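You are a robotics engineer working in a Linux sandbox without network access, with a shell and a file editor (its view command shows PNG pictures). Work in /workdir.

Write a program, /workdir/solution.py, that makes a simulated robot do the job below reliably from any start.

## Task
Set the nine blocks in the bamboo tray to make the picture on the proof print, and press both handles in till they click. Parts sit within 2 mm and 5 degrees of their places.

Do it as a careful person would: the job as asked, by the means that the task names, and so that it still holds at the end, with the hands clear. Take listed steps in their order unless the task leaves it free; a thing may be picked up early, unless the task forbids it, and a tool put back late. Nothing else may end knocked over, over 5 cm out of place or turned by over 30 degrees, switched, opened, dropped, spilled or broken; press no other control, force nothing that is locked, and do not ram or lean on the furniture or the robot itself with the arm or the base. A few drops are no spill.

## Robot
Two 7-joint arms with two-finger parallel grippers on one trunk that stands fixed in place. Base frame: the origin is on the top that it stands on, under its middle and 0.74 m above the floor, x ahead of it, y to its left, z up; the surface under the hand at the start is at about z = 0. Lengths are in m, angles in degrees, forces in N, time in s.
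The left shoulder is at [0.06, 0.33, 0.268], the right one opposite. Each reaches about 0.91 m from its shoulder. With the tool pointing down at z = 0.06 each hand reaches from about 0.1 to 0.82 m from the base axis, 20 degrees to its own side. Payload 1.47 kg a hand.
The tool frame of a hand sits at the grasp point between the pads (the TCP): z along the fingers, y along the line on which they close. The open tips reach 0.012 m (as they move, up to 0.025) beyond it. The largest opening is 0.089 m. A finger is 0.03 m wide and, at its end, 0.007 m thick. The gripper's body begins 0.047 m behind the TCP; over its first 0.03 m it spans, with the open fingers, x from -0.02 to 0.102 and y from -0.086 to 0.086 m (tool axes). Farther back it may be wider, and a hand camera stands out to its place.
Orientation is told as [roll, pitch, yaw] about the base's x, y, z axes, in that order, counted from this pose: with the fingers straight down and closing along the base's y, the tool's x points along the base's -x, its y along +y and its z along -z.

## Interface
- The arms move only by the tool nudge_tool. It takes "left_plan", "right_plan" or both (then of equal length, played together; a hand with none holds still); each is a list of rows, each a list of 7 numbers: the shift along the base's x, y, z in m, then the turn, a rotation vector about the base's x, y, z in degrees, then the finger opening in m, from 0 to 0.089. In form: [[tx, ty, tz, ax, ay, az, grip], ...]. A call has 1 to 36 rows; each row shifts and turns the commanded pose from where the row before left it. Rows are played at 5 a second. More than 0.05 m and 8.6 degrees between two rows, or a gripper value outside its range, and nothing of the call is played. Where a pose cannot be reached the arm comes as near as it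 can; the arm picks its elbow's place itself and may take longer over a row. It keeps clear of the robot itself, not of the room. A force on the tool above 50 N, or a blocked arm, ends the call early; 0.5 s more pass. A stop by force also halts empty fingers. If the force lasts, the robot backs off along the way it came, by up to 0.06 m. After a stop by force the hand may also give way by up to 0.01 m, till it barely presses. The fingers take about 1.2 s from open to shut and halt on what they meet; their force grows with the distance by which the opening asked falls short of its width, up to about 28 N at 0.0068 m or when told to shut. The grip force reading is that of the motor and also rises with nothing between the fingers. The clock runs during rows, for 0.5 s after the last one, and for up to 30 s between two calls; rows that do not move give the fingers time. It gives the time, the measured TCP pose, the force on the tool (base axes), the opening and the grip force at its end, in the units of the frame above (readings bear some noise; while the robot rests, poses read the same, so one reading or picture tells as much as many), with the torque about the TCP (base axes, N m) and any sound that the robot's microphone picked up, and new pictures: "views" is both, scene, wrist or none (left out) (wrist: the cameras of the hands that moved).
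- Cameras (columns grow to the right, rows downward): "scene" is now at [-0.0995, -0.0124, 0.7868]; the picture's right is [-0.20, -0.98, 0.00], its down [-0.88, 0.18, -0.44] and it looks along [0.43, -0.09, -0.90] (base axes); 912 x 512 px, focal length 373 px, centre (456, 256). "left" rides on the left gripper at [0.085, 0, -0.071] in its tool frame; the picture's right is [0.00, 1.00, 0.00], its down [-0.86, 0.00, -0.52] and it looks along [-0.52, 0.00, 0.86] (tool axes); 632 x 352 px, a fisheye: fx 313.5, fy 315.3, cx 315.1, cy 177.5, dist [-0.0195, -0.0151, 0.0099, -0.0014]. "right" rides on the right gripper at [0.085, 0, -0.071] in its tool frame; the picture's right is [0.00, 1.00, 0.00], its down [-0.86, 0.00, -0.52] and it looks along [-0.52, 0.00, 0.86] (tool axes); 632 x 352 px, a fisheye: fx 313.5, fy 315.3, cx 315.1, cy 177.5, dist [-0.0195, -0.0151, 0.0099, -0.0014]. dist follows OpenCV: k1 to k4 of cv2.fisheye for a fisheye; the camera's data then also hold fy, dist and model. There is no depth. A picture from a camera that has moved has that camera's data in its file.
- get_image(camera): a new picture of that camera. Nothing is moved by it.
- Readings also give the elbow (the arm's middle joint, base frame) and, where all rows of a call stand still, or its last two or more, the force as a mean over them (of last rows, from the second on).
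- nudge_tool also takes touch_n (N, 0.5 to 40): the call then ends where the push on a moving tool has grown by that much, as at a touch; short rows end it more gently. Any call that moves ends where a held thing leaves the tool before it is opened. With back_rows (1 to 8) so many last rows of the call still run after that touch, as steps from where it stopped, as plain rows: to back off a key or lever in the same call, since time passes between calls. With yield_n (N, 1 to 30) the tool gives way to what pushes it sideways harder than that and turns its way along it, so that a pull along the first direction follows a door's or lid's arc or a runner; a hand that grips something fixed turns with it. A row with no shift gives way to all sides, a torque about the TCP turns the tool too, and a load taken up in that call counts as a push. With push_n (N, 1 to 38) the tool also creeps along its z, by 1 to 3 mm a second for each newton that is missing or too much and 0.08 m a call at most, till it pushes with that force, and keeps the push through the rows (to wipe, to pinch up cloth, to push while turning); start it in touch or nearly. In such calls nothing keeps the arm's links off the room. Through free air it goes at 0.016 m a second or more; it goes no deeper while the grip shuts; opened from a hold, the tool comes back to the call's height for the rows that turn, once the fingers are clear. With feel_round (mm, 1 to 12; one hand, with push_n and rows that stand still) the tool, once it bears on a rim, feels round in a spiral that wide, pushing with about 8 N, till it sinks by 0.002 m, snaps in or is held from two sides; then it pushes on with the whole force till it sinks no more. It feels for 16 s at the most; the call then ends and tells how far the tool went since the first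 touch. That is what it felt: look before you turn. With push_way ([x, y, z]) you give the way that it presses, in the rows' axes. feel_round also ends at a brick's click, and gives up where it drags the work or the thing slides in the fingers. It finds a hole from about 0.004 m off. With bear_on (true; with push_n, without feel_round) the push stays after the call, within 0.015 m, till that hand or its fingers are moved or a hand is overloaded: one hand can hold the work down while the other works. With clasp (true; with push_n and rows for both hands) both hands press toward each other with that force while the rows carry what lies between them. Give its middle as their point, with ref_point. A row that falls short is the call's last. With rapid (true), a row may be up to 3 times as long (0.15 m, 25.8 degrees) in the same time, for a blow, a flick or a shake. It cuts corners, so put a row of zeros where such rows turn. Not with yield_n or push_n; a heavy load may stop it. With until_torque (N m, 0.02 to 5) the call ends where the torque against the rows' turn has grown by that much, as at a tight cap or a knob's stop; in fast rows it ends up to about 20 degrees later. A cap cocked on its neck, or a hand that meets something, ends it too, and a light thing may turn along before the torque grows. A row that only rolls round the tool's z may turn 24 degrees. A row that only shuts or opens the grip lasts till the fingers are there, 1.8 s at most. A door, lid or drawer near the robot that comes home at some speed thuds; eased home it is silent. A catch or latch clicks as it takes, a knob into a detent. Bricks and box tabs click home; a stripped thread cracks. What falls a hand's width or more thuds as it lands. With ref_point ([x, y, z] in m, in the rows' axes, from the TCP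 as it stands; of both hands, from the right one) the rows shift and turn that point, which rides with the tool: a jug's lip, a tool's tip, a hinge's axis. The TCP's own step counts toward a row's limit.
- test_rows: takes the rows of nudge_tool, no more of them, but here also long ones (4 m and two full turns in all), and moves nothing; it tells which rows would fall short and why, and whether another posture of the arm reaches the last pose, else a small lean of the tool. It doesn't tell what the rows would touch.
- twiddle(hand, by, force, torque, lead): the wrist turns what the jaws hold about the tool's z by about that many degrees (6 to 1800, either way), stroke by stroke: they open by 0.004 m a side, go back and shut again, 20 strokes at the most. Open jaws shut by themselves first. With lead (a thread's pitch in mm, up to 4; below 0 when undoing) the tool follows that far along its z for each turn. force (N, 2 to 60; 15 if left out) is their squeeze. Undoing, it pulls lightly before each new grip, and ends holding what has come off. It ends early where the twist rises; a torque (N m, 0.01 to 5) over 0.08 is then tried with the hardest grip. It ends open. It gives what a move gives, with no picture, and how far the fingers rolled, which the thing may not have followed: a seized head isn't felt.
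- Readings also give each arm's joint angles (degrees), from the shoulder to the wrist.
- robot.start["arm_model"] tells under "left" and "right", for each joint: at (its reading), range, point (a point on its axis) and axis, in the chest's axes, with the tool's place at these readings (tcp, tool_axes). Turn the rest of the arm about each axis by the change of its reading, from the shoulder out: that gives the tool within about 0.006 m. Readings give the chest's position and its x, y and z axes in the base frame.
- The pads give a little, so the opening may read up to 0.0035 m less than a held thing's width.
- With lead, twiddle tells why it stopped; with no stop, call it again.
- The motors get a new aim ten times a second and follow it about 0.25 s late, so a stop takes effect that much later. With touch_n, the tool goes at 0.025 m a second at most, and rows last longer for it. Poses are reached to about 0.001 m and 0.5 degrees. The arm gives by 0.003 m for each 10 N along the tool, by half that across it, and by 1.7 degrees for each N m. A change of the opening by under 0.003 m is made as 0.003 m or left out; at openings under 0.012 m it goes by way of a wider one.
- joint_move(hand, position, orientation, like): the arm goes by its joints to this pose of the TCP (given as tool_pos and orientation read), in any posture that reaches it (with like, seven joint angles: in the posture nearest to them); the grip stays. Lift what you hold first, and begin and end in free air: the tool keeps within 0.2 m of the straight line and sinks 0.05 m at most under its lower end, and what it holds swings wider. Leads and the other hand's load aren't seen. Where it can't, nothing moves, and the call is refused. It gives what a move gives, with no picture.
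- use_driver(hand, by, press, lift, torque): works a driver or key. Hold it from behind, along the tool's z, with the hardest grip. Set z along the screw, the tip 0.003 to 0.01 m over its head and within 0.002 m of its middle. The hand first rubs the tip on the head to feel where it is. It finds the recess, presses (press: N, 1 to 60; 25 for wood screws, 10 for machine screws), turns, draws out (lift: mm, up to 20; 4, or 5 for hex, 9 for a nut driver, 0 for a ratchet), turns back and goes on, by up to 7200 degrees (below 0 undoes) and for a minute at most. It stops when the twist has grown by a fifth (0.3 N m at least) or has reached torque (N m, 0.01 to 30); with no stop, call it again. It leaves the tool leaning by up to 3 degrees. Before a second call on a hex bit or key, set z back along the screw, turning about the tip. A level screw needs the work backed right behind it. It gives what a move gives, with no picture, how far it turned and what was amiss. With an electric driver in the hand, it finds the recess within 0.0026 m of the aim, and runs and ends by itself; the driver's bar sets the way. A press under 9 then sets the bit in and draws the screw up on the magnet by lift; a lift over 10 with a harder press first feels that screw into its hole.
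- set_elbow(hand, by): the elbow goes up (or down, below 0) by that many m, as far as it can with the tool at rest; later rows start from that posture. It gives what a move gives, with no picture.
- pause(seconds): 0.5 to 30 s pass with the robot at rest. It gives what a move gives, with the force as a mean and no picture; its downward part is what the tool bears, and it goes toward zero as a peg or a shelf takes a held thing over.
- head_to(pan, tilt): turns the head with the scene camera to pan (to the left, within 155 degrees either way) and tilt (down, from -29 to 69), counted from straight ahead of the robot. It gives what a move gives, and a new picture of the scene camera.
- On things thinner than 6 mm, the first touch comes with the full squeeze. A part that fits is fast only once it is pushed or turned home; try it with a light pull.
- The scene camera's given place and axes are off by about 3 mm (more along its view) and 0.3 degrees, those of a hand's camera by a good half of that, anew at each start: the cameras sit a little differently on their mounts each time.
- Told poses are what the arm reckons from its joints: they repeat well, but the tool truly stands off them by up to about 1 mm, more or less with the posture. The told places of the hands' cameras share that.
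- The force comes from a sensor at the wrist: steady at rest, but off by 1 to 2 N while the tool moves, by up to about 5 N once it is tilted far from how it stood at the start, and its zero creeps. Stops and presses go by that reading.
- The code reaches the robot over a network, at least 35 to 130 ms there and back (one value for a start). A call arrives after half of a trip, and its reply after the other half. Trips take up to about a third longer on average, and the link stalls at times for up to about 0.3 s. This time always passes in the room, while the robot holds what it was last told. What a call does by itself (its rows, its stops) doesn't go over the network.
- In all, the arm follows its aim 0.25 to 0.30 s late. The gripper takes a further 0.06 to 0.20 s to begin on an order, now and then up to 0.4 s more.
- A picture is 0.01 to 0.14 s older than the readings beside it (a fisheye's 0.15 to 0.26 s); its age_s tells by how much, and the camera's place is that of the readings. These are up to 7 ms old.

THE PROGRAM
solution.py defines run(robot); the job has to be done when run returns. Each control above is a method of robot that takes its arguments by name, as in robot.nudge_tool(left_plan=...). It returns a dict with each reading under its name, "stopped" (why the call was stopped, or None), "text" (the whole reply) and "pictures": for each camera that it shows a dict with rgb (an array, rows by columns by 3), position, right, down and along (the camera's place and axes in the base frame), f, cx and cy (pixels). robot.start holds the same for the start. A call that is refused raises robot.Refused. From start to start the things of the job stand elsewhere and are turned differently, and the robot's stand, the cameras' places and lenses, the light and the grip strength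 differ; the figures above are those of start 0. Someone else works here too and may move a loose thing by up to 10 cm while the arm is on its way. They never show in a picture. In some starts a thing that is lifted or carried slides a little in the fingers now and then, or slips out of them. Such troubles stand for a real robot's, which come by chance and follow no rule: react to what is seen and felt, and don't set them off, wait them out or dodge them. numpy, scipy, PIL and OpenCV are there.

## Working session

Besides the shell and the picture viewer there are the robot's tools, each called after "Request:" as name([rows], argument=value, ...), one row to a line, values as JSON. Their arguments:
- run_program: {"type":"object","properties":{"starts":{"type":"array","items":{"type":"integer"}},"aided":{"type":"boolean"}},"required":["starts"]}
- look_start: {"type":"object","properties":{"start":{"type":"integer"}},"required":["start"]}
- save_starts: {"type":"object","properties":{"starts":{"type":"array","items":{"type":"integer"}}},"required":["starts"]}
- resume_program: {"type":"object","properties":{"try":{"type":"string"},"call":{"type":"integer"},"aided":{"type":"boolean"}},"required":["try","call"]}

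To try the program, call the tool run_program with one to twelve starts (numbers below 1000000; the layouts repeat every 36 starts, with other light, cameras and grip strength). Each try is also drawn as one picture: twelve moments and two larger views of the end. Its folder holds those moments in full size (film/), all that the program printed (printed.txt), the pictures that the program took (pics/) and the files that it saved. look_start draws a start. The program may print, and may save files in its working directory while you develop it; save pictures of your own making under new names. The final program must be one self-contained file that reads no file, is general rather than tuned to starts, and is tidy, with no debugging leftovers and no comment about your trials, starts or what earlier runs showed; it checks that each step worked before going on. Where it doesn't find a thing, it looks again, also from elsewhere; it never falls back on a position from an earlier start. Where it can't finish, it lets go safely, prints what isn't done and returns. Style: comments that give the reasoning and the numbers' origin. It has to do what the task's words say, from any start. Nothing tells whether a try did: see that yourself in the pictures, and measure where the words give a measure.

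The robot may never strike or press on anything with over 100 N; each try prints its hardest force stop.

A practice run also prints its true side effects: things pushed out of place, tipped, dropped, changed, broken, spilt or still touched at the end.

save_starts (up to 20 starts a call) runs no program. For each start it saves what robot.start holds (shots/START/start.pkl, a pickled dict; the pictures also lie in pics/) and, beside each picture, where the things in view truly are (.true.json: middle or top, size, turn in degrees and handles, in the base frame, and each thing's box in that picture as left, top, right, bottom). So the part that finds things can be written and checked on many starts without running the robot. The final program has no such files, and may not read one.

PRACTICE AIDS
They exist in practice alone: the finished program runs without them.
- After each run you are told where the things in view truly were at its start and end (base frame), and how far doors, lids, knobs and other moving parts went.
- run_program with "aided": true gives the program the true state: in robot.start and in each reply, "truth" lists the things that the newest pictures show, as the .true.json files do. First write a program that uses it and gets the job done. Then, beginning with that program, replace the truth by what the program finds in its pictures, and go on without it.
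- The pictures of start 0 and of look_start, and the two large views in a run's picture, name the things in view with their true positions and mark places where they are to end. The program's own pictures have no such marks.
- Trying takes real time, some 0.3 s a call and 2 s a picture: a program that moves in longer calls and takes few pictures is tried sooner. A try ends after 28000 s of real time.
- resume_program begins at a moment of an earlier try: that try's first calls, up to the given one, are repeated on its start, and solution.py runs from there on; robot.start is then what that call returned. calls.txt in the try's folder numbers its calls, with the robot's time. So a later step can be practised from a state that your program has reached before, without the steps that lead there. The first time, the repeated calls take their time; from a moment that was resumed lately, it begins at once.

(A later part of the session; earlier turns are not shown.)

```bash
cd /workdir && cat src/p2_vision.py
```

```text
# ------------------------------------------------------------------------------------------
# Pictures
# ------------------------------------------------------------------------------------------
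CELL = .002                  # m a pixel in the top views that are searched
WOOD = np.array([.21, -.30])             # the table's log(red / green) and log(blue / green)
BRIGHTER = np.ones(3) / np.sqrt(3)


def chroma(rgb):
    """log(red / green) and log(blue / green): shade drops out. The 8 calms the noise of dark pixels."""
    return np.log((rgb[..., ::2] + 8) / (rgb[..., 1:2] + 8))


def ramp(value, low, high):
    return np.clip((value - low) / (high - low), 0, 1).astype(np.float32)


def vividness(rgb):
    """0 for the colours of board, walls, table and tray, which lie on one line of chroma from
    bluish grey to bamboo; 1 for paint that is well off that line."""
    return ramp(np.linalg.norm(off_line(chroma(rgb), (-.08, .12), (.28, -.52)), axis=-1), .09, .22)


def off_line(points, a, b):
    way = np.subtract(b, a)
    return points - a - np.clip((points - a) @ way / (way @ way), 0, 1)[..., None] * way


def brownness(rgb):
    """1 for the handles' red brown, which lies a little to the red side of that line."""
    red, blue = chroma(rgb).transpose(2, 0, 1)
    off = red + .7 * blue
    return ramp(off, .03, .11) * ramp(off, .40, .30) * ramp(red, .05, .12)


def blurred(image, sigma):
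    return cv2.GaussianBlur(image, (0, 0), sigma)


def white_balance(rgb):
    """Gains that give the table, the commonest colour near WOOD, its usual colour."""
    rgb = blurred(np.float32(rgb), 1)[::3, ::3]
    colours, wood = chroma(rgb[rgb[..., 1] > 50]), WOOD
    for radius in (.15, .1, .06, .04, .04):
        near = colours[np.linalg.norm(colours - wood, axis=1) < radius]
        wood = np.median(near, 0) if len(near) else wood
    return np.exp(np.insert(WOOD - wood, 1, 0))


class View:
    """A picture from a hand's fisheye camera, with the parts of the robot that block its sight."""

    def __init__(self, picture, gains=(1, 1, 1), offset=(0, 0, 0), blocked=Solids()):
        self.rgb = blurred(picture['rgb'] * np.float32(gains), .6)
        axes = np.transpose([picture[name] for name in ('right', 'down', 'along')])
        self.pose = pose(picture['position'], axes) @ pose(offset)
        self.blocked = blocked
        self.focal = np.float32([picture['f'], picture['fy']])
        self.centre = np.float32([picture['cx'], picture['cy']]) - .5     # OpenCV counts from a pixel's middle
        self.bend = np.float32([*picture['dist'][::-1], 1])

    @property
    def eye(self):
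        return self.pose[:3, 3]

    def changed(self, **attributes):
        view = copy.copy(self)
        vars(view).update(attributes)
        return view

    def handles_alone(self):
        """This view with red brown black and all else white; shadows don't show in it."""
        return self.changed(rgb=np.dstack([255 * (1 - blurred(brownness(blurred(self.rgb, .7)), .8))] * 3))

    def project(self, points):
        c = np.float32((points - self.eye) @ self.pose[:3, :3])
        radius = np.hypot(c[..., 0], c[..., 1]) + np.float32(1e-9)
        angle = np.arctan2(radius, c[..., 2])
        stretch = angle * np.polyval(self.bend, np.minimum(angle, 1.5) ** 2) / radius
        return self.centre + self.focal * stretch[..., None] * c[..., :2]

    def frames(self, points):
        """Which points lie in the picture, whose corners outside the image circle are black."""
        uv, size = self.project(points), np.array(self.rgb.shape[1::-1])
        return ((uv > 3) & (uv < size - 4)).all(-1) & (
            np.linalg.norm(uv - self.centre, axis=-1) < size[0] / 2 - 6)

    def sees(self, points, others=Solids()):
        return self.frames(points) & ~(self.blocked + others).hide(self.eye, points)

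    def sample(self, points, image=None):
        """The image's values at points (rows, columns, 3)."""
        return cv2.remap(self.rgb if image is None else image, self.project(points), None, cv2.INTER_LINEAR)

    def pixel(self, points):
        """The size of a pixel, in m, at the distance of the points."""
        return np.linalg.norm(points - self.eye, axis=-1) / self.focal[0]

    def at_height(self, point, z):
        """The point at height z that is seen in line with the given one."""
        return self.eye + (point - self.eye) * (z - self.eye[2]) / (point[2] - self.eye[2])


class TopView:
    """A view redrawn on a level plane: rows run along y, columns along x."""

    def __init__(self, view, z, others):
        reach = np.clip(2.2 * view.eye[2], .35, .5)         # beyond that the view is too slanted
        steps = np.arange(-reach, reach, CELL)
        self.points = np.dstack([*np.meshgrid(view.eye[0] + steps, view.eye[1] + steps),
                                 np.full((len(steps),) * 2, z)])
        coarse = self.points[2::4, 2::4]
        seen = view.sees(coarse.reshape(-1, 3), others).reshape(coarse.shape[:2])
        seen &= np.linalg.norm(coarse[..., :2] - view.eye[:2], axis=-1) < reach
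        seen = cv2.resize(np.uint8(seen), (len(steps),) * 2, interpolation=cv2.INTER_NEAREST)
        x, y, w, h = cv2.boundingRect(seen) if seen.any() else (0, 0, 8, 8)
        self.points, self.seen = self.points[y:y + h, x:x + w], seen[y:y + h, x:x + w]
        self.rgb = view.sample(self.points, blurred(view.rgb, .4 * CELL * view.focal[0] / view.eye[2]))

    def relative_light(self):
        """Brightness as a share of what is usual within some 6 cm."""
        light = self.rgb.mean(-1)
        light = np.where(self.seen, light, np.median(light[self.seen > 0]) if self.seen.any() else 1)
        return light / (cv2.medianBlur(np.uint8(np.clip(light, 1, 255)), 61))

    def edge_field(self):
        """Edges as vectors of twice their angle, so that their sign doesn't matter. Their
        length levels off for steps over a tenth, which wood grain doesn't reach."""
        gy, gx = np.gradient(np.log(self.rgb + 8), axis=(0, 1))
        field = np.dstack([(gx ** 2 - gy ** 2).sum(-1), (2 * gx * gy).sum(-1)])
        return blurred(field / ((gx ** 2 + gy ** 2).sum(-1, keepdims=True) + .06 ** 2), 1.2)

    def peaks(self, feature, stencil, yaws, count, spacing):
        """The level poses at which a stencil matches a feature image best, with their scores.
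        stencil(yaw) gives a square image."""
        feature = np.float32(np.atleast_3d(feature) * cv2.erode(self.seen, np.ones((3, 3)))[..., None])
        rim = [len(stencil(0)) // 2] * 4
        feature = cv2.copyMakeBorder(feature, *rim, cv2.BORDER_CONSTANT)
        scores = np.array([cv2.matchTemplate(feature, np.float32(stencil(yaw)), cv2.TM_CCORR) for yaw in yaws])
        best, which = scores.max(0), scores.argmax(0)
        found = []
        for _ in range(count):
            _, score, _, (column, row) = cv2.minMaxLoc(best)
            found.append((score, flat(*self.points[row, column], yaws[which[row, column]])))
            cv2.circle(best, (column, row), int(spacing / CELL), 0, -1)
        return found


def stencil_points(reach, yaw):
    """The cells of a square stencil, in the frame of a thing that is turned by yaw."""
    steps = np.arange(-int(reach / CELL), int(reach / CELL) + 1) * CELL
    return apply(turn(Z, -yaw), np.dstack([*np.meshgrid(steps, steps), np.zeros((len(steps),) * 2)]))


def contrast_stencil(inside, around):
    return inside / inside.sum() - around / around.sum()


# ------------------------------------------------------------------------------------------
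# Things, and how their edges are fitted to pictures
# ------------------------------------------------------------------------------------------
def marks(points, facing, across, step=(0, 0, 0), beyond=(0, 0, 0)):
    """Points on edges, as (n, 5, 3): the point; the normal of its face; the way across the edge
    within that face; the colour step that way (zero if not known); and the normal of the face
    beyond, where the edge is a box's."""
    return np.stack(np.broadcast_arrays(points, facing, across, step, beyond), 1).astype(float)


def along_edge(middle, way, half, spacing):
    """Points along an edge, short of its ends, where other edges would disturb them."""
    half -= min(.003, half / 3)
    return middle + np.linspace(-half, half, int(2 * half / spacing) + 2)[:, None] * way


def box_marks(middle, half, spacing, step=(0, 0, 0)):
    found = []
    for facing, across in itertools.product(np.vstack([np.eye(3), -np.eye(3)]), repeat=2):
        way = np.cross(facing, across)
        if way.any():
            points = along_edge(middle + (facing + across) * half, way, np.abs(way) @ half, spacing)
            found.append(marks(points, facing, across, step, across))
    return np.vstack(found)


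def hole_marks(x):
    outward = np.array([apply(turn(Z, angle), X) for angle in range(0, 360, 30)])
    return np.vstack([marks(middle + HOLE_R * outward, Z, outward, BRIGHTER)
                      for middle in lattice((-x, x), (-HOLE_Y, HOLE_Y), [0])])


class Thing:
    """boxes and marks are in the thing's own frame; pose is None until it is found."""
    rounding = 0.
    sure = .6                # the quality of a check from which on it counts as seen

    def __init__(self, name, boxes, edge_marks):
        self.name, self.boxes, self.marks = name, boxes, edge_marks
        self.pose = self.seen_in = self.in_hand = None
        self.seat = None             # its pose in the tray's frame, once it sits there
        self.missing = True          # not yet found, or not where it was last seen
        self.blur = np.inf           # the size of a pixel in the view that the pose is from
        self.outline = dots(np.vstack([
            apply(at, lattice(*(np.linspace(-h, h, min(int(h / .005), 10) + 2) for h in half))) for at, half in boxes]))

    def solids(self, grown=0., T=None):
        return Solids(moved_boxes(self.pose if T is None else T,
                                  [(at, half + grown) for at, half in self.boxes]))

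    def settled(self, T, view, supports, most):
        """One picture gives distance less well than direction: so slide the thing along the
        line of sight, by that much at most, to the lowest place that its supports allow."""
        poses = np.array([pose(view.at_height(T[:3, 3], z), T[:3, :3])
                          for z in T[2, 3] + np.arange(-most, most, .0005)])
        lowest = np.argmax(supports.headroom(apply(poses, self.outline[:, :3])) > -.0003)
        return poses[lowest] if lowest else T

    def showing(self, T, eye):
        """The marks that face the eye. Where a box shows the face beyond as a mere sliver,
        its two edges can't be told apart, and only the outer one is kept."""
        to_eye = unit(apply(inv(T), eye) - self.marks[:, 0])
        facing, beyond = (self.marks[:, 1] * to_eye).sum(1), (self.marks[:, 4] * to_eye).sum(1)
        outline = beyond < 0
        return np.where(outline, facing > 0, np.where(beyond > 0, np.minimum(facing, beyond) > .25, facing > .15))

    def sightlines(self, T, view, chosen):
        """The marks' points and the directions across them as the view sees them."""
        points, facing, across = apply(T, chosen[:, 0]), *(chosen[:, k] @ T[:3, :3].T for k in (1, 2))
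        way = np.cross(facing, across)
        side = unit(np.cross(points - view.eye, way))
        side *= np.sign((side * across).sum(1, keepdims=True))
        return points + self.rounding * side, side, way

    def visible(self, T, view, others):
        chosen = self.marks[self.showing(T, view.eye)]
        points, side, _ = self.sightlines(T, view, chosen)
        beside = 2 * side * view.pixel(points)[:, None]
        return chosen[view.sees(points + beside, others) & view.sees(points - beside, others)], len(chosen)

    def edge_offsets(self, T, view, chosen, reach):
        """How many pixels off each mark the picture's edge lies, and how strong it is (its
        step per pixel as a share of the brightness). Near edges are favoured."""
        points, side, way = self.sightlines(T, view, chosen)
        pixel = view.pixel(points)[:, None, None]
        steps = np.arange(-reach - 2, reach + 3)
        across = points[:, None] + pixel * steps[:, None] * side[:, None]
        colours = sum(view.sample(across + k * pixel * way[:, None]) for k in (-1.5, 0, 1.5))
        change = (colours[:, 2:] - colours[:, :-2]) / 2 / (colours.mean((1, 2), keepdims=True) + 60)
        step = chosen[:, None, 3]
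        strength = np.where(step.any(-1), (change * step).sum(-1), np.linalg.norm(change, axis=-1))
        before, here, after = strength[:, :-2], strength[:, 1:-1], strength[:, 2:]
        crest = (here >= before) & (here > after) & (here > 0)
        best = np.argmax(crest * np.sqrt(np.abs(here)) * np.exp(-(steps[2:-2] / reach) ** 2), 1)
        before, here, after, crest = (a[np.arange(len(best)), best] for a in (before, here, after, crest))
        offset = best - reach + (after - before) / (2 * np.maximum(2 * here - before - after, 1e-9))
        return np.where(crest, offset, 0), crest * here, points, side / pixel[:, 0]

    def fit(self, T, views, others, spread, reach=.005, axes=np.eye(3)):
        """Move T until the marks lie on the pictures' edges. spread is how far T may be off,
        along (m) and about (degrees) the axes. Returns the pose, the share of the visible marks
        that found their edge, and the share of the marks that are visible."""
        start = T
        prior = np.kron(np.eye(2), axes).T / np.r_[spread[:3], np.radians(spread[3:])][:, None]
        for k, share in enumerate((1, 1, .7, .5, .35, .25, 0, 0, 0)):
            if k % 3 == 0:
                chosen = [self.visible(T, view, others) for view in views]
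                count = sum(len(found) for found, _ in chosen)
                if count < 12:
                    return start, 0., 0.
            rows, offsets, weights, scales = [], [], [], []
            for view, (found, _) in zip(views, chosen):
                if len(found):
                    pixels = int(np.clip(share * reach / np.median(view.pixel(apply(T, found[:, 0]))), 2, 16))
                    offset, strength, points, side = self.edge_offsets(T, view, found, pixels)
                    rows.append(np.c_[side, np.cross(points - T[:3, 3], side)])
                    offsets.append(offset)
                    weights.append(ramp(strength, .02, .08))
                    scales.append(np.full(len(found), .3 * pixels))
            J, offset, weight, scale = (np.concatenate(a) for a in (rows, offsets, weights, scales))
            x = np.zeros(6)
            for _ in range(3):
                w = weight / (1 + ((offset - J @ x) / scale) ** 2) ** 2 / (1 + scale ** 2)
                x = np.linalg.solve((J.T * w) @ J + prior.T @ prior,
                                    (J.T * w) @ offset + prior.T @ prior @ difference(T, start))
            T = varied(T, x)
        found = ramp(weight, 0, .5) * np.exp(-((offset - J @ x) / 1.2) ** 2)
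< truncated lines 287-292 >
...e."""
    edges = [((-.0141, .0444, -.006), Z, .016, -Y, -X), ((0, .0444, .0111), X, .012, -Y, Z),
             ((.0146, .0522, .003), Z, .007, X, Y), ((.0146, .0530, -.017), Z, .009, X, Y)]
    one = np.vstack([marks(along_edge(np.array(middle), way, half, .001), facing, across, BRIGHTER)
                     for middle, way, half, facing, across in edges])
    mirror = np.array([[1, -1, 1]] * 3 + [[1, 1, 1]] * 2)
    fingers = Thing('fingers', finger_boxes(.089), np.vstack([one, one * mirror]))
    outline = view.changed(rgb=np.minimum(view.rgb.max(-1, keepdims=True), 110).repeat(3, -1))
    T, support, _ = fingers.fit(tool, [outline], Solids(), (.003, .003, .003, .01, .01, .01), .006)
    return (tool - T)[:3, 3] @ view.pose[:3, :3] * (support > .6)


class Plate(Thing):
    """The tray or the board: it lies about level, and is known by its outline and holes."""

    def __init__(self, name, boxes, edge_marks, height, lookalikes, blue):
        super().__init__(name, boxes, edge_marks)
        self.height, self.lookalikes, self.blue = height, lookalikes, blue

    def stencil(self, yaw):
        points, facing, across = (self.marks[:, k] @ turn(Z, yaw)[:3, :3].T for k in range(3))
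        rim = int(.16 / CELL)
        cells = np.round(points[:, :2] / CELL).astype(int) + rim
        upper = ((facing[:, 2] > .5) | (across[:, 2] > .5)) & ((cells >= 0) & (cells <= 2 * rim)).all(1)
        normal = (facing + across)[upper]
        stencil = np.zeros((2 * rim + 1, 2 * rim + 1, 2))
        stencil[cells[upper, 1], cells[upper, 0]] = np.c_[normal[:, 0] ** 2 - normal[:, 1] ** 2,
                                                          2 * normal[:, 0] * normal[:, 1]]
        return stencil

    def guesses(self, view, top):
        """The best matches of its edges, and for the very best the poses that look much alike."""
        found = [pose(view.at_height(T[:3, 3], self.height), T[:3, :3])
                 for _, T in top.peaks(top.edge_field(), self.stencil, range(0, 360, 4), 3, .03)]
        return found + [found[0] @ change for change in self.lookalikes]

    def check(self, T, view, others, supports, reach):
        T = flat(*T[:2, 3], self.height, np.degrees(np.arctan2(T[1, 0], T[0, 0])))
        T, support, shown = self.fit(T, [view], others, (.02, .02, .0003, .2, .2, 5), reach)
        at, half = self.boxes[-1]
        points = apply(T @ at, lattice(*[np.linspace(-.9, .9, 15)] * 2, [1]) * half)
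        points = points[view.sees(points, others)]
        if len(points) < 10:
            return T, 0., shown
        coloured = np.mean(np.abs(chroma(view.sample(points[None]))[..., 1] - self.blue) < .2)
        return T, support * ramp(shown, .15, .3) * ramp(coloured, .2, .4), shown


def make_tray():
    walls = [marks(along_edge(middle - POCKET * inward + (up - 1) * POCKET_DEPTH / 2 * Z,
                              np.cross(inward, Z), POCKET, .007), inward, up * Z, BRIGHTER)
             for middle in lattice(*[(-PITCH, 0, PITCH)] * 2, [0])
             for inward in (X, Y, -X, -Y) for up in (-1, 1)]
    middle = -TRAY[2] * Z
    return Plate('tray', [(pose(middle), TRAY)],
                 np.vstack([*walls, hole_marks(HOLE_X), box_marks(middle, TRAY, .007)]), TRAY_TOP,
                 [pose(PITCH * way) for way in (X, Y, -X, -Y)], -.40)


def make_board():
    parts = [(-HOLDER[2] * Z, HOLDER), (np.array([-HOLDER_AT, 0, BOARD[2] - HOLDER_TOP]), BOARD)]
    return Plate('board', [(pose(middle), half) for middle, half in parts],
                 np.vstack([hole_marks(HOLDER_HOLE_X), *(box_marks(*part, .007) for part in parts)]), HOLDER_TOP,
                 [turn(Z, angle) for angle in (90, 180, 270)], .06)


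class Print(Thing):
    """The proof print: nine tiles, with white lines between them and a white margin."""

    def __init__(self):
        lines = [marks(along_edge(at * across, np.cross(across, Z), 1.5 * TILE, .008), Z, across, BRIGHTER)
                 for across in (X, Y, -X, -Y) for at in (-TILE / 2 - .001, TILE / 2 - .001, 1.5 * TILE)]
        # The box takes in the stand, which reaches 0.17 m behind the card's face.
        super().__init__('print', [(pose((0, CARD_ABOVE, -.085)), np.array([CARD, CARD, .085]))], np.vstack(lines))

    def guesses(self, view, top):
        """It stands ahead of the robot and faces it: try those places for paint within a margin."""
        paint = blurred(vividness(view.rgb), 2) - .5
        inner = lattice(*[np.linspace(-1.35, 1.35, 6) * TILE] * 2, [0])
        margin = np.vstack([along_edge(1.62 * TILE * across, np.cross(across, Z), 1.5 * TILE, .04)
                            for across in (X, Y, -X, -Y)])
        places = lattice(np.arange(.3, .85, .01), np.arange(-.6, .6, .01), [PRINT_HEIGHT])
        found = []
        for yaw in range(-130, -49, 8):
            R = turn(Z, yaw) @ turn(X, PRINT_SLOPE)
            score = sum(sign * view.sample(places[:, None] + apply(R, points), paint).mean(1)
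                        for sign, points in ((1, inner), (-1, margin)))
            found.append((score.max(), shifted(R, places[score.argmax()])))
        return [T for _, T in sorted(found, key=lambda entry: -entry[0])[:3]]

    def check(self, T, view, others, supports, reach):
        T, support, shown = self.fit(T, [view], others, (.02, .02, .002, .5, .5, 8), 2 * reach)
        return T, support * ramp(shown, .15, .3), shown


def face_points(count, half):
    """A grid on a square, in rows from its top; the outer 5 % are left out, as the print's
    lines cover them."""
    steps = ((np.arange(count) + .5) / count * 2 - 1) * .95 * half
    return np.dstack([*np.meshgrid(steps, -steps), np.zeros((count, count))])


def signature(faces):
    """Unit vectors that say what faces (..., n, n, 3) look like. Half is their layout of hue,
    which glare leaves alone; half is their pattern, less a slope of light across them."""
    n = faces.shape[-2]
    slopes = unit(np.c_[np.ones(n * n), face_points(n, 1).reshape(-1, 3)[:, :2]].T).astype(np.float32)
    colours = np.swapaxes(faces.reshape(*faces.shape[:-3], n * n, 3), -1, -2)
    hue = colours - colours.mean(-2, keepdims=True)
    pattern = colours - colours.mean(-1, keepdims=True)
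    pattern = pattern - (pattern.mean(-2, keepdims=True) @ slopes.T) @ slopes
    return np.concatenate([unit(part.reshape(*faces.shape[:-3], -1)) for part in (hue, pattern)], -1) * .5 ** .5


class Block(Thing):
    """One block, known by its tile of the print."""
    COARSE, FINE = 10, 24
    width, depth = 2 * BLOCK[0], POCKET_DEPTH
    release = .052           # 3 mm a side, and the 7 mm of a finger, fit the 14 mm between blocks

    def __init__(self, row, column, tile):
        tile = np.float32(tile)
        gy, gx = np.gradient(blurred(tile, 1.), axis=(0, 1))
        angle = np.arctan2(2 * (gx * gy).sum(-1), (gx ** 2 - gy ** 2).sum(-1)) / 2
        step = gx * np.cos(angle)[..., None] + gy * np.sin(angle)[..., None]
        strength = np.linalg.norm(step, axis=-1)
        x, y = np.meshgrid(*[np.arange(len(tile))] * 2)
        behind, ahead = (cv2.remap(strength, *np.float32([x + s * np.cos(angle), y + s * np.sin(angle)]),
                                   cv2.INTER_LINEAR) for s in (-1, 1))
        crest = (strength > np.maximum(behind, ahead)) & (strength > .06 * tile.mean())
        crest[:3] = crest[-3:] = crest[:, :3] = crest[:, -3:] = False
        drawing = marks(face_points(len(tile), FACE)[crest] + BLOCK[2] * Z, Z,
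                        np.dstack([np.cos(angle), -np.sin(angle), 0 * angle])[crest], unit(step[crest]))
        super().__init__(f'block in row {row + 1}, column {column + 1}', [(pose(), BLOCK)],
                         np.vstack([box_marks(0 * Z, BLOCK - .0004, .003), drawing[::len(drawing) // 60 + 1]]))
        self.seats = [pose(((column - 1) * PITCH, (1 - row) * PITCH, BLOCK[2] - POCKET_DEPTH))]
        # A block that is turned left by quarter turns shows its tile turned that way.
        self.looks = {n: signature(np.array([np.rot90(cv2.resize(
            blurred(tile, .35 * len(tile) / n), (n, n), interpolation=cv2.INTER_LINEAR), k) for k in range(4)]))
            for n in (self.COARSE, self.FINE)}

    @staticmethod
    def faces(view, poses, n):
        """What the view shows where the faces of blocks at these poses would be."""
        points = apply(poses, face_points(n, FACE).reshape(-1, 3) + BLOCK[2] * Z)
        image = blurred(view.rgb, .3 * 2 * BLOCK[0] / n / view.pixel(poses[0, :3, 3]))
        return signature(view.sample(points, image).reshape(-1, n, n, 3))

    def check(self, T, view, others, supports, reach):
        T, support, shown = self.fit(T, [view], others, (.01, .01, .006, 10, 10, 10), reach)
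        likeness = self.looks[self.FINE] @ self.faces(view, T[None], self.FINE)[0]
        quality = min(support + .2, ramp(likeness[0], .5, .95)) * (likeness.argmax() == 0)
        return self.settled(T, view, supports, 14 * view.pixel(T[:3, 3])), quality * ramp(shown, .4, .7), shown


def block_guesses(view, top, blocks):
    """Poses at which each of the blocks may be: patches that are painted or white, matched
    with the tiles at all turns, level and tipped."""
    paint = np.maximum(vividness(top.rgb), ramp(top.relative_light(), 1.2, 1.4))
    radius = np.linalg.norm(stencil_points(.044, 0), axis=-1)
    stencil = contrast_stencil(radius < .023, .5 * (radius > .034) * (radius < .044))
    tips = [pose()] + [turn(axis, 16) for axis in (X, Y, -X, -Y)]
    trials = np.array([pose(shift) @ tip @ turn(Z, yaw) @ pose(-BLOCK[2] * Z) for tip in tips
                       for shift in lattice(*[np.linspace(-.009, .009, 7)] * 2, [0]) for yaw in range(0, 90, 10)])
    guesses = {block: [] for block in blocks}
    for score, at in top.peaks(paint, lambda yaw: stencil, [0], 14, .035):
        if score > .15:
            faces = Block.faces(view, at @ trials, Block.COARSE)
            for block in blocks:
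                likeness = (faces @ block.looks[Block.COARSE].T).reshape(len(tips), -1)
                for tip, best in enumerate(likeness.argmax(1)):
                    T = at @ trials[tip * len(trials) // len(tips) + best // 4] @ turn(Z, 90 * (best % 4))
                    guesses[block].append((likeness[tip, best], T))
    return {block: [T for likeness, T in sorted(found, key=lambda entry: -entry[0])[:5] if likeness > .65]
            for block, found in guesses.items()}


class Handle(Thing):
    """A dark brown bar on two posts; its light pegs hardly stand out from wood."""
    rounding, sure = .0015, .45

    def __init__(self, number):
        parts = [(BAR_AT, BAR)] + [(np.array([0, y, POST_Z]), POST) for y in (-HOLE_Y, HOLE_Y)]
        pegs = [(pose((0, y, HANDLE_FOOT + PEG_LENGTH / 2)), np.array([PEG_R, PEG_R, PEG_LENGTH / 2]))
                for y in (-HOLE_Y, HOLE_Y)]
        super().__init__(f'handle {number}', [(pose(middle), half) for middle, half in parts] + pegs,
                         np.vstack([box_marks(middle, half - self.rounding, .003, BRIGHTER) for middle, half in parts]))
        self.seats = [flat(x, 0, POST[2] - POST_Z, yaw) for x in (-HOLE_X, HOLE_X) for yaw in (0, 180)]

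    def showing(self, T, eye):
        """Only its outline shows: edges with the face beyond turned away, and no part behind."""
        eye = apply(inv(T), eye)
        ray = unit(self.marks[:, 0] - eye)
        side = self.marks[:, 1] * np.abs((self.marks[:, 2] * ray).sum(1, keepdims=True))
        side = unit(side + self.marks[:, 2] * np.abs((self.marks[:, 1] * ray).sum(1, keepdims=True)))
        past = self.marks[:, 0] + (self.rounding + .0015) * side
        return (((self.marks[:, 1] * ray).sum(1) < 0) & ((self.marks[:, 4] * ray).sum(1) > 0)
                & ~Solids(self.boxes).hide(eye, eye + 2 * (past - eye)))

    def guesses(self, view, top):
        """Brown bars, each taken as a handle's at all the ways in which it can lie or stand."""
        def stencil(yaw):
            x, y, _ = np.abs(stencil_points(.070, yaw)).transpose(2, 0, 1)
            return contrast_stencil((x < .007) & (y < .052),
                                    ((np.abs(x - .021) < .005) & (y < .028)) | ((x < .01) & (np.abs(y - .065) < .004)))
        found = []
        for score, at in top.peaks(brownness(blurred(top.rgb, .7)), stencil, range(0, 180, 6), 4, .025):
            for roll in (90, -90, 0, 180) * (score > .25):
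                T = pose(R=at[:3, :3]) @ turn(Y, roll) @ pose(-BAR_AT)
                height = BOARD[2] - apply(T, self.outline[:, :3])[:, 2].min()
                found.append(shifted(T, view.at_height(at[:3, 3], height)))
        return found

    def overlap(self, T, view, others):
        """How well the brown in the picture fills this outline and stays within it (0 to 1)."""
        ray = unit(T[:3, 3] - view.eye)
        across = unit(np.cross(ray, T[:3, 1]))
        points = T[:3, 3] + lattice(np.arange(-.04, .04, .002), np.arange(-.07, .07, .002)) @ [
            across, np.cross(across, ray)]
        points = points[view.sees(points, others)]
        inside, near = (Solids(self.solids(grown, T).boxes[:3]).hide(view.eye, 2 * points - view.eye)
                        for grown in (-.001, .003))
        around = Solids(self.solids(.02, T).boxes[:3]).hide(view.eye, 2 * points - view.eye) & ~near
        if not inside.any():
            return 0.
        brown = ramp(view.handles_alone.sample(points[None])[0, :, 0], 200, 130)
        return brown[inside].sum() / (inside.sum() + brown[around].sum())

    def rested(self, T, view, supports):
        """Its outline tells little of how it is tipped. But it either stands straight, or lies
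        as low as what is under it allows."""
        along = unit(T[:3, 1] * [1, 1, 0])
        bar = pose(apply(T, BAR_AT), np.c_[np.cross(along, Z), along, Z])
        roll = 90 * round(np.degrees(np.arctan2(T[:3, 2] @ bar[:3, 0], T[2, 2])) / 90)
        tips = lattice(range(-14, 15, 2), range(-30, 31, 3) if abs(roll) == 90 else [0])
        poses = bar @ stacked(0, Rotation.from_euler('XY', tips + (0, roll), degrees=True).as_matrix()) @ pose(-BAR_AT)
        weight_at = apply(poses, [.6 * BAR_AT])[:, 0, 2] - supports.headroom(apply(poses, self.outline[:, :3]))
        return self.settled(poses[weight_at.argmin()], view, supports, .03)

    def check(self, T, view, others, supports, reach):
        T = self.settled(T, view, supports, .03)
        for share, tipped in ((2, 10), (1, 1)):
            T, _, _ = self.fit(T, [view.handles_alone], others, (.01, .01, .001, tipped, tipped, 15), share * reach)
            T = self.rested(T, view, supports)
        T, support, shown = self.fit(T, [view], others, (.003, .003, .0005, .5, .5, 5), .0015)
        # Seen from an end, one that stands looks just like one on its back, which is far rarer.
        likely = .8 if tilt(T[:3, 2]) > 150 else 1
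        return T, likely * support * self.overlap(T, view, others) * ramp(shown, .4, .7), shown
```

```bash
cd /workdir && sed -n 284,296p src/p2_vision.py; cat src/p3_motion.py
```

```text
                                    (J.T * w) @ offset + prior.T @ prior @ difference(T, start))
            T = varied(T, x)
        found = ramp(weight, 0, .5) * np.exp(-((offset - J @ x) / 1.2) ** 2)
        return T, found.mean(), count / sum(facing for _, facing in chosen)


def mount_error(view, tool):
    """How far a camera sits off its told place, in its own axes. The open fingers show it:
    they are at a known place, and their outline is black on anything else."""
    edges = [((-.0141, .0444, -.006), Z, .016, -Y, -X), ((0, .0444, .0111), X, .012, -Y, Z),
             ((.0146, .0522, .003), Z, .007, X, Y), ((.0146, .0530, -.017), Z, .009, X, Y)]
    one = np.vstack([marks(along_edge(np.array(middle), way, half, .001), facing, across, BRIGHTER)
                     for middle, way, half, facing, across in edges])
# ------------------------------------------------------------------------------------------
# Moving the arms
# ------------------------------------------------------------------------------------------
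OPEN = .089
CEILING_OF_PARTS = .068      # a handle that is seated in the tray, the tallest part, ends at 0.064
CRUISE = .085                # the lowest point of hand and load at the ends of a long move
ARM_GAP, FINGER_GAP = .010, .0015      # kept round the ball outlines, and at the tips in a grasp
JOINT_WEIGHTS = np.array([1, 1, .7, .7, .4, .4, .3])     # about how far each joint moves things


class Trouble(Exception):
    """A step didn't work out; the caller looks again and tries anew."""


class Arm(Kinematics):
    def __init__(self, side, start):
        super().__init__(side, start)
        self.side, self.outward = side, np.sign(self.shoulder[1])
        self.opening, self.load = OPEN, None         # the opening asked, and the part held
        self.read(start)
        self.aim = self.tool
        self.waypoints = self.spread_postures()

    def read(self, reply):
        angles = Rotation.from_euler('xyz', reply[self.side + '_orientation'], degrees=True)
        self.tool = pose(reply[self.side + '_tool_pos'], angles.as_matrix() @ DOWN)
        self.q = np.array(reply[self.side + '_joint angles'])
        self.width = reply[self.side + '_grip_width']
        self.force = np.array(reply[self.side + '_ft_force'])

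    def spread_postures(self, count=500):
        """Postures with the hand pointing about down over the work area, to route through."""
        rng, found = np.random.default_rng(0), []
        while len(found) < count:
            place = rng.uniform((.1, -.2, .12), (.5, .55, rng.choice((.16, .42)))) * (1, self.outward, 1)
            q = self.solve(varied(flat(*place, rng.uniform(0, 360)) @ pose(R=DOWN),
                                  np.r_[0, 0, 0, rng.normal(0, .15, 3)]), 12)
            q = q[self.slack(q) > 10]
            found += list(rng.permutation(q)[:2])
        return np.array(found)

    def hand_balls(self, width=None):
        """Gripper and load in the tool's frame; with a width, the bare gripper at that opening."""
        balls = [BODY_BALLS, finger_balls(self.width if width is None else width)]
        if self.load and width is None:
            balls.append(moved_balls(self.load.in_hand, self.load.outline))
        return np.vstack(balls)

    def solids(self, q=None, width=None):
        """The whole arm as an obstacle."""
        links, tool = self.arm_balls(self.q if q is None else q)
        tool = self.tool if q is None else tool[0]
        hand = self.hand_balls(width)
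        return Solids(moved_boxes(tool, finger_boxes(self.width if width is None else width)),
                      np.vstack([links[0], moved_balls(tool, hand[hand[:, 3] > 0])]))

    def own_gap(self, links, hand):
        """Distance of the wrist and the hand from this arm's own column and upper arm."""
        outer = np.concatenate([links[:, -len(LINK_BALLS[-1]):], hand[:, hand[0, :, 3] > 0]], 1)
        upper = links[:, :len(LINK_BALLS[0]) + len(LINK_BALLS[1])]
        between = np.linalg.norm(outer[:, :, None, :3] - upper[:, None, :, :3], axis=-1)
        return np.minimum((between - outer[:, :, None, 3] - upper[:, None, :, 3]).min((1, 2)),
                          Solids(balls=self.column_balls()).gap(np.concatenate([outer, hand], 1)))

    def postures(self, T, solids, hand):
        """The postures that reach T with the links clear, and how awkward each one is."""
        q = self.solve(T, 4)
        q = q[self.slack(q) > 5]
        if not len(q):
            return q, np.zeros(0)
        links, _ = self.arm_balls(q)
        gap = np.minimum(solids.gap(links), self.own_gap(
            links, np.broadcast_to(moved_balls(T, hand), (len(q), *hand.shape))))
        # The controller shifts the elbow a little during rows: so room to spare counts, and
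        # so does distance from the joint limits, a stretched elbow and a straight wrist.
        room = np.min([self.slack(q), q[:, 3] - 20, np.abs(q[:, 5]) - 10], 0)
        cost = 3 * np.maximum(25 - room, 0) + 2000 * np.maximum(.05 - gap, 0)
        return q[gap > ARM_GAP], cost[gap > ARM_GAP]

    def approach(self, poses, solids, hand):
        """Like postures, for the first pose, if the arm can go on from it to the others."""
        q, cost = self.postures(poses[-1], solids, hand)
        for T in poses[-2::-1]:
            if not len(q):
                break
            before, own = self.postures(T, solids, hand)
            jump = cdist(before, q, 'chebyshev')
            onward = np.where(jump < 25, cost, np.inf).min(1, initial=np.inf)
            q, cost = before[onward < np.inf], np.maximum(own, onward)[onward < np.inf]
        return q, cost

    def effort(self, q, cost, since=None):
        """The cost of the best of some postures, with the way there."""
        way = np.linalg.norm((q - (self.q if since is None else since)) * JOINT_WEIGHTS, axis=1)
        return np.min(cost + way, initial=np.inf)

    def route(self, goals, cost, solids):
        """Postures from here to the best goal, joined by clear straight lines in joint space.
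        Lines are checked only once they lie on the shortest route."""
        hand = self.hand_balls()

        def spare(q):
            links, tool = self.arm_balls(q)
            balls = moved_balls(tool, hand)
            lowest = (balls[..., 2] - balls[..., 3]).min(1)
            return np.min([solids.gap(links) - ARM_GAP, solids.gap(balls) - ARM_GAP,
                           self.own_gap(links, balls), lowest - CEILING_OF_PARTS], 0), lowest

        best = np.argsort(cost + np.linalg.norm((goals - self.q) * JOINT_WEIGHTS, axis=1))
        best = best[np.unique(np.round(goals[best] / 25), axis=0, return_index=True)[1]]
        nodes = np.vstack([self.q, goals[best], self.waypoints])
        room, lowest = spare(nodes)
        ends = np.arange(1, 1 + len(best))
        # Each stop costs a little, and with a load a high one costs more: what slips falls less far.
        toll = 10 + (600 * np.maximum(lowest - .12, 0) if self.load else 0 * lowest)
        length = cdist(nodes * JOINT_WEIGHTS, nodes * JOINT_WEIGHTS) + toll[:, None]
        length[:, 1 + len(best):][:, room[1 + len(best):] < 0] = np.inf
        clear = set()
        for _ in range(150):
            far, before = dijkstra(length, indices=0, return_predecessors=True)
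            path = [ends[np.argmin(far[ends] + cost[best])]]
            if far[path[0]] == np.inf:
                break
            while path[0]:
                path.insert(0, before[path[0]])
            for a, b in zip(path, path[1:]):
                if (a, b) not in clear:
                    steps = int(np.abs((nodes[b] - nodes[a]) * JOINT_WEIGHTS).sum() / 2.5) + 2
                    room_on_line, height = spare(np.linspace(nodes[a], nodes[b], steps))
                    too_high = self.load and height.max() > max(lowest[a], lowest[b]) + .06
                    # An end that is already tight may be left, or reached, by a line no tighter.
                    if too_high or room_on_line.min() < min(0, room[a], room[b]) - .001:
                        length[a, b] = np.inf
                        break
                    clear.add((a, b))
            else:
                return nodes[path]
        raise Trouble(f'no clear way for the {self.side} arm')


class Mover:
    """The robot's calls, with the readings kept."""

    def __init__(self, robot):
        self.robot = robot
        self.arms = self.left, self.right = Arm('left', robot.start), Arm('right', robot.start)

    def other(self, arm):
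        return self.right if arm is self.left else self.left

    def call(self, control, **arguments):
        try:
            reply = getattr(self.robot, control)(**arguments)
        except self.robot.Refused as refusal:
            raise Trouble(f'{control} was refused: {refusal}')
        for arm in self.arms:
            arm.read(reply)
            # Rows count from the commanded pose; after a stop that is no longer where they led.
            off, turned = apart(arm.aim, arm.tool)
            if reply['stopped'] or off > .003 or turned > 2:
                arm.aim = arm.tool
        return reply

    def swing(self, arm, route):
        """Follow a route. joint_move picks its own way, so it is given short pieces; one that
        it refuses is played as rows along the tool's path."""
        for a, b in zip(route, route[1:]):
            stops = np.linspace(a, b, int(np.abs((b - a) * JOINT_WEIGHTS).max() / 35) + 2)
            for since, q in zip(stops, stops[1:]):
                path = arm.links(np.linspace(since, q, 31)[1:])[-1]
                angles = Rotation.from_matrix(path[-1, :3, :3] @ DOWN).as_euler('xyz', degrees=True)
                try:
                    reply = self.call('joint_move', hand=arm.side, position=path[-1, :3, 3].tolist(),
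                                      orientation=angles.tolist(), like=q.tolist())
                except Trouble:
                    reply = self.play(arm, path)
                if reply['stopped'] or apart(arm.tool, path[-1])[0] > .005:
                    raise Trouble(f'the {arm.side} arm stopped on its way: {reply["stopped"]}')
                arm.aim = path[-1]
                if np.abs(arm.q - q).max() > 30:
                    raise Trouble(f'the {arm.side} arm came out in another posture')

    def play(self, arm, poses, **options):
        """One row to each of the poses. Rows are played to 0.1 mm, so they are rounded here,
        and each makes up for the rounding of the one before."""
        rows = []
        for T in poses:
            d = difference(arm.aim, T)
            shift, spin = np.round(d[:3], 4), np.round(np.degrees(d[3:]), 1)
            arm.aim = varied(arm.aim, np.r_[shift, np.radians(spin)])
            rows.append([*shift.tolist(), *spin.tolist(), arm.opening])
        return self.call('nudge_tool', **{arm.side + '_plan': rows}, **options)

    def line(self, arm, T, step=.02, opening=None, **options):
        """Move the tool straight to T, in rows of about that step."""
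        arm.opening = arm.opening if opening is None else opening
        way, turned = apart(arm.aim, T)
        shares = np.linspace(0, 1, min(int(max(way / step, turned / 6)), 35) + 2)[1:]
        return self.play(arm, [varied(arm.aim, s * difference(arm.aim, T)) for s in shares], **options)

    def grip(self, arm, opening):
        return self.line(arm, arm.aim, opening=opening)

    def steer(self, arm, T, step=.02, **options):
        """Like line, but make up for how far the tool stands off its aim, some 0.5 mm. That
        stays the same for as long as the joints keep turning the same way."""
        return self.line(arm, varied(T, difference(arm.tool, arm.aim)), step, **options)
```

```bash
cd /workdir && cat src/p4_scene.py
```

```text
# ------------------------------------------------------------------------------------------
# Keeping track of what lies where
# ------------------------------------------------------------------------------------------
MOUNT = pose(CAMERA_AT, CAMERA_AXES)
TABLE = Solids([(pose((0, 0, -.5)), np.array([2, 2, .5]))])
PARKED = np.array([.27, .36, .40])       # of the left hand: high, and over its own side
# Patches of the table that together take in all that the hands can reach, from right to left.
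PATCHES = [(.30, -.33), (.45, -.45), (.08, -.17), (.33, -.05), (.30, .22), (.08, .15), (.42, .36)]
MORE_PATCHES = [(.15, -.52), (.52, -.20), (.15, 0), (.50, .10), (.15, .45), (-.05, -.17), (-.05, .17)]
FAR = .0016                  # m a pixel; smaller things can't be told beyond that


class Scene(Mover):
    def __init__(self, robot):
        super().__init__(robot)
        self.print, self.tray, self.board = Print(), make_tray(), make_board()
        self.tiles, self.handles = {}, [Handle(1), Handle(2)]
        self.table = lattice((0, .45), (-.47, .47))      # what the hands start over is surely free
        self.walls, self.setbacks, self.chance = Solids(), [], np.random.default_rng(0)
        pictures = robot.start['pictures']
        self.gains = {arm: white_balance(pictures[arm.side]['rgb']) for arm in self.arms}
        self.offsets = {arm: mount_error(View(pictures[arm.side]), arm.tool) for arm in self.arms}
        self.views = {}
        for arm in self.arms:
            self.take_in(arm, pictures[arm.side])

    @property
    def blocks(self):
        return [self.tiles[place] for place in sorted(self.tiles)]

    @property
    def things(self):
        return [self.print, self.tray, self.board, *self.blocks, *self.handles]

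    # -- what is in the way ---------------------------------------------------------------
    def parts(self, *but):
        return sum((thing.solids() for thing in self.things if thing.pose is not None and thing not in but), Solids())

    def screens(self, but=None):
        """What may hide a thing. The tray is taken smaller, so that it doesn't hide what touches it."""
        return sum((thing.solids(-.002 * (thing is self.tray)) for thing in self.things
                    if not thing.missing and thing not in (but, self.board)), Solids())

    def supports(self):
        """What things rest on, drawn in by the error of its place, and clear of the holder's holes."""
        boxes = []
        if not self.board.missing:
            holder, board = self.board.solids().boxes
            boxes += [(holder[0], HOLDER - (.003, .026, 0)), (board[0], BOARD - (.003, .003, 0))]
        if not self.tray.missing:
            boxes.append((self.tray.pose @ pose(-(TRAY[2] + POCKET_DEPTH) * Z), TRAY - (.003, .003, 0)))
        return TABLE + Solids(boxes)

    def room(self, arm, other_parked=False):
        """All that stands higher than the parts, the other arm included."""
        other = self.other(arm)
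        room = TABLE + self.walls + MAST + Solids(balls=other.column_balls())
        if self.print.pose is not None:
            room += self.print.solids(.005)
        if other_parked:
            return room + Solids(balls=[*PARKED * (1, other.outward, 1) + .14 * Z, .13])
        return room + other.solids() + (other.load.solids() if other.load else Solids())

    def own_screens(self, arm, T):
        """The parts of the robot that can block a camera's sight, with its tool at T."""
        linkage = finger_balls(arm.width)
        return MAST + Solids(moved_boxes(T, [(at, half + .002) for at, half in finger_boxes(arm.width)]), np.vstack(
            [moved_balls(T, linkage[linkage[:, 3] > 0]), self.left.column_balls(), self.right.column_balls()]))

    # -- pictures -------------------------------------------------------------------------
    def snap(self, arm):
        """A picture from where the hand is. It is up to 0.26 s old, hence the pause."""
        self.call('pause', seconds=.5)
        return self.take_in(arm, self.robot.get_image(camera=arm.side)['pictures'][arm.side])

    def take_in(self, arm, picture):
        """Check all that should be in the picture, and search it for all that is missing."""
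        view = self.views[arm] = View(picture, self.gains[arm], self.offsets[arm], self.own_screens(arm, arm.tool)
                                      + self.other(arm).solids() + Solids(balls=arm.arm_balls(arm.q)[0][0]))
        for holder in self.arms:
            if holder.load:
                holder.load.pose = holder.tool @ holder.load.in_hand
        top = functools.cache(lambda: TopView(view, .022, self.print.solids() if not self.print.missing else Solids()))
        for thing in (self.print, self.tray, self.board):
            if not self.follow(thing, view):
                self.choose(thing, view, thing.guesses(view, top()), .008)
        self.cut_tiles(view)
        lost = [block for block in self.blocks if not self.follow(block, view)]
        for block, guesses in block_guesses(view, top(), lost).items() if lost else ():
            self.choose(block, view, guesses, .005)
        for handle in [handle for handle in self.handles if not self.follow(handle, view)]:
            self.choose(handle, view, handle.guesses(view, top()), .005)
        if view.eye[2] > .25:
            self.note_walls(view)
        return view

    def follow(self, thing, view):
        """Fit a thing anew where it was; False if it has to be searched for."""
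        if thing.seat is not None:
            thing.pose = self.tray.pose @ thing.seat
        if thing.seat is not None or thing.in_hand is not None:
            return True
        if thing.pose is None:
            return False
        if view.pixel(thing.pose[:3, 3]) > FAR or not view.frames(apply(thing.pose, thing.outline[:, :3])).any():
            return not thing.missing
        T, quality, shown = thing.check(thing.pose, view, self.screens(thing), self.supports(), .004)
        if quality > thing.sure:
            self.accept(thing, T, view)
        elif shown > (.8 if thing in (*self.blocks, *self.handles) else .4):
            thing.missing = True
        return not thing.missing

    def choose(self, thing, view, guesses, reach):
        taken = [other for other in self.handles if other is not thing and not other.missing]
        found = [thing.check(T, view, self.screens(thing), self.supports(), reach) for T in guesses]
        found = [(quality, T) for T, quality, _ in found if quality > thing.sure + .05 and (
            view.pixel(T[:3, 3]) < FAR or thing is self.print) and all(apart(T, other.pose)[0] > .015 for other in taken)]
        if found:
            self.accept(thing, max(found, key=lambda entry: entry[0])[1], view)

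    def accept(self, thing, T, view):
        """Take the pose over, unless it only repeats one from a much nearer view."""
        if thing is self.tray:
            # It looks the same both ways round: keep to one, at first the one that has the
            # picture's top away from the robot.
            upward = X if thing.pose is None else thing.pose[:3, 1]
            T = T if T[:3, 1] @ upward >= 0 else T @ turn(Z, 180)
        blur = view.pixel(T[:3, 3])
        if blur < max(1.3 * thing.blur, .0008) or apart(T, thing.pose)[0] > 7 * blur:
            thing.pose, thing.blur = T, blur
        thing.missing, thing.seen_in = False, view

    def cut_tiles(self, view):
        """Learn each block's looks from its tile, where that is seen whole, near and squarely."""
        if self.print.seen_in is not view or self.print.blur != view.pixel(self.print.pose[:3, 3]):
            return
        for row, column in set(itertools.product(range(3), repeat=2)) - set(self.tiles):
            points = apply(self.print.pose, face_points(48, TILE / 2) + ((column - 1) * TILE, (1 - row) * TILE, 0))
            if (view.sees(points[::47, ::47].reshape(-1, 3)).all() and view.pixel(points).max() < .0014
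                    and (unit(view.eye - points) @ self.print.pose[:3, 2]).min() > .8):
                self.tiles[row, column] = Block(row, column, view.sample(points))

    def note_walls(self, view):
        """Walls stand at the table's edges. So the arms keep over what has been seen to be
        table, within its nearest straight bounds to the right, ahead and to the left."""
        top = TopView(view, 0, self.screens())
        wood = (np.linalg.norm(chroma(blurred(top.rgb, 1)) - WOOD, axis=-1) < .08) & (top.seen > 0)
        wood = cv2.erode(np.uint8(wood), np.ones((5, 5)), borderValue=0) > 0
        self.table = cv2.convexHull(np.float32(np.vstack([self.table, top.points[wood][:, :2]])))[:, 0]
        self.walls = Solids()
        for side in (-90, 0, 90):
            ways = [flat(.25, .3 * np.sign(side), 0, side + angle) for angle in range(-15, 16)]
            extents = [((self.table - way[:2, 3]) @ way[:2, 0]).max() for way in ways]
            self.walls += Solids([(ways[np.argmin(extents)] @ pose((min(extents) + .5) * X), np.array([.5, 2, 2]))])

    # -- getting about --------------------------------------------------------------------
    def shun(self, arm, T):
        """A cost for poses like those at which something went wrong before."""
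        gaps = np.reshape([apart(T, where) for which, where in self.setbacks if which is arm], (-1, 2))
        return 400 * np.exp(-((gaps / (.03, 14)) ** 2).sum(1)).sum()

    def lowest(self, arm, T=None):
        balls = moved_balls(arm.tool if T is None else T, arm.hand_balls())
        return (balls[:, 2] - balls[:, 3]).min()

    def rise(self, arm):
        """Draw the hand back, the way that its fingers point, till it is over all the parts."""
        back = -arm.aim[:3, 2] if tilt(-arm.aim[:3, 2]) < 40 else Z
        if self.lowest(arm) < CRUISE - .005:
            self.line(arm, shifted(arm.aim, back * (CRUISE - self.lowest(arm)) / back[2]), .012)

    def go(self, arm, *poses):
        """Bring the tool to the first pose, in a posture from which it can go on to the others."""
        self.rise(arm)
        try:
            for tries_left in (2, 1, 0):
                room = self.room(arm)
                q, cost = arm.approach(poses, room, arm.hand_balls())
                if not len(q):
                    raise Trouble(f'the {arm.side} arm has no posture for it')
                route = arm.route(q, cost + self.chance.uniform(0, 150 * (2 - tries_left), len(q)), room)
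                if len(route) == 2 and np.abs(route[1] - route[0]).max() < 15:
                    self.line(arm, poses[0])
                    break
                try:
                    self.swing(arm, route)
                    break
                except Trouble:
                    if not tries_left:
                        raise
            if apart(arm.tool, poses[0])[0] > .005:
                raise Trouble(f'the {arm.side} arm fell short')
        except Trouble:
            self.setbacks.append((arm, poses[0]))
            raise

    def park(self, arm):
        place = PARKED * (1, arm.outward, 1)
        if np.linalg.norm(arm.tool[:3, 3] - place) > .02:
            self.rise(arm)
            room, hand = self.room(arm), arm.hand_balls()
            self.go(arm, min((flat(*place, yaw) @ pose(R=DOWN) for yaw in range(0, 360, 45)),
                             key=lambda T: arm.effort(*arm.postures(T, room, hand)) + self.shun(arm, T)))

    def switching(self, arm):
        """The cost of parking the other arm so that this one can work."""
        other = self.other(arm)
        return 80 * (np.linalg.norm(other.tool[:3, 3] - PARKED * (1, other.outward, 1)) > .02)

    def look_at(self, points, distance, ways=None):
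        """Take a picture of the points from one of the ways. Straight from above the lamps
        glare off the blocks, so the ways are otherwise some that lean by 22 degrees."""
        if ways is None:
            ways = [apply(turn(Z, angle + self.chance.uniform(0, 60)) @ turn(Y, 22), Z) for angle in range(0, 360, 60)]
        middle, options = points.mean(0), []
        for arm in [arm for arm in self.arms if not self.other(arm).load]:
            room, hand = self.room(arm, True), arm.hand_balls()
            screens = self.print.solids(-.005) if not self.print.missing else Solids()
            for way, roll in itertools.product(ways, range(0, 360, 45)):
                right = unit(np.cross(Y, way))
                # Aimed 8 degrees low, as the fingers fill the picture's lower part.
                camera = pose(middle + distance * way, np.c_[right, np.cross(right, way), -way])
                camera = camera @ turn(Z, roll) @ turn(X, -8)
                T = camera @ inv(MOUNT)
                if tilt(-T[:3, 2]) < 55 and room.gap(moved_balls(T, hand)) > .02 and self.lowest(arm, T) > CRUISE:
                    seen = self.views[arm].changed(pose=camera, blocked=self.own_screens(arm, T)).sees(points, screens)
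                    options.append((arm.effort(*arm.postures(T, room, hand)) + 1200 * (1 - seen.mean())
                                    + self.shun(arm, T) + self.switching(arm), arm, T))
        for cost, arm, T in sorted(options, key=lambda option: option[0])[:12:4]:
            if cost < np.inf:
                try:
                    self.park(self.other(arm))
                    self.go(arm, T)
                except Trouble:
                    continue
                return self.snap(arm)
        return None

    def look_over(self, x, y, distance=.33):
        return self.look_at(lattice(*[(-.07, 0, .07)] * 2, [.02]) + (x, y, 0), distance)

    def read_print(self):
        """Find the print and learn its tiles. The hands first go up to where they pass over it."""
        for arm in self.arms:
            self.line(arm, shifted(arm.tool, (.38 - arm.tool[2, 3]) * Z), .04)
        for angle, arm in itertools.product((0, 40, -80), self.arms):
            if self.print.missing:
                self.line(arm, pose(arm.aim[:3, 3], turn(Z, angle)[:3, :3] @ arm.aim[:3, :3]))
                self.snap(arm)
        for lean in (0, 15, -15, 0):
            if self.print.pose is not None and len(self.tiles) < 9:
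                points = [((column - 1 + dx) * TILE, (1 - row + dy) * TILE, .002) for dx, dy in lattice(*[(-.6, .6)] * 2)
                          for row, column in set(itertools.product(range(3), repeat=2)) - set(self.tiles)]
                self.look_at(apply(self.print.pose, points), .34, [(self.print.pose @ turn(Y, lean))[:3, 2]])
        if len(self.tiles) < 9:
            raise Trouble('the proof print could not be read')

    def survey(self):
        for x, y in PATCHES:
            self.look_over(x, y)

    def find(self, thing):
        """Look where it was, from far enough to take in 10 cm all round; then everywhere."""
        places = [] if thing.pose is None else [thing.pose[:2, 3]] * 2
        rest = PATCHES + MORE_PATCHES
        if places:
            rest.sort(key=lambda place: np.linalg.norm(place - places[0]))
        for place in places + rest:
            if thing.missing:
                self.look_over(*place, .3)
        if thing.missing:
            raise Trouble(f'the {thing.name} is nowhere to be seen')
```

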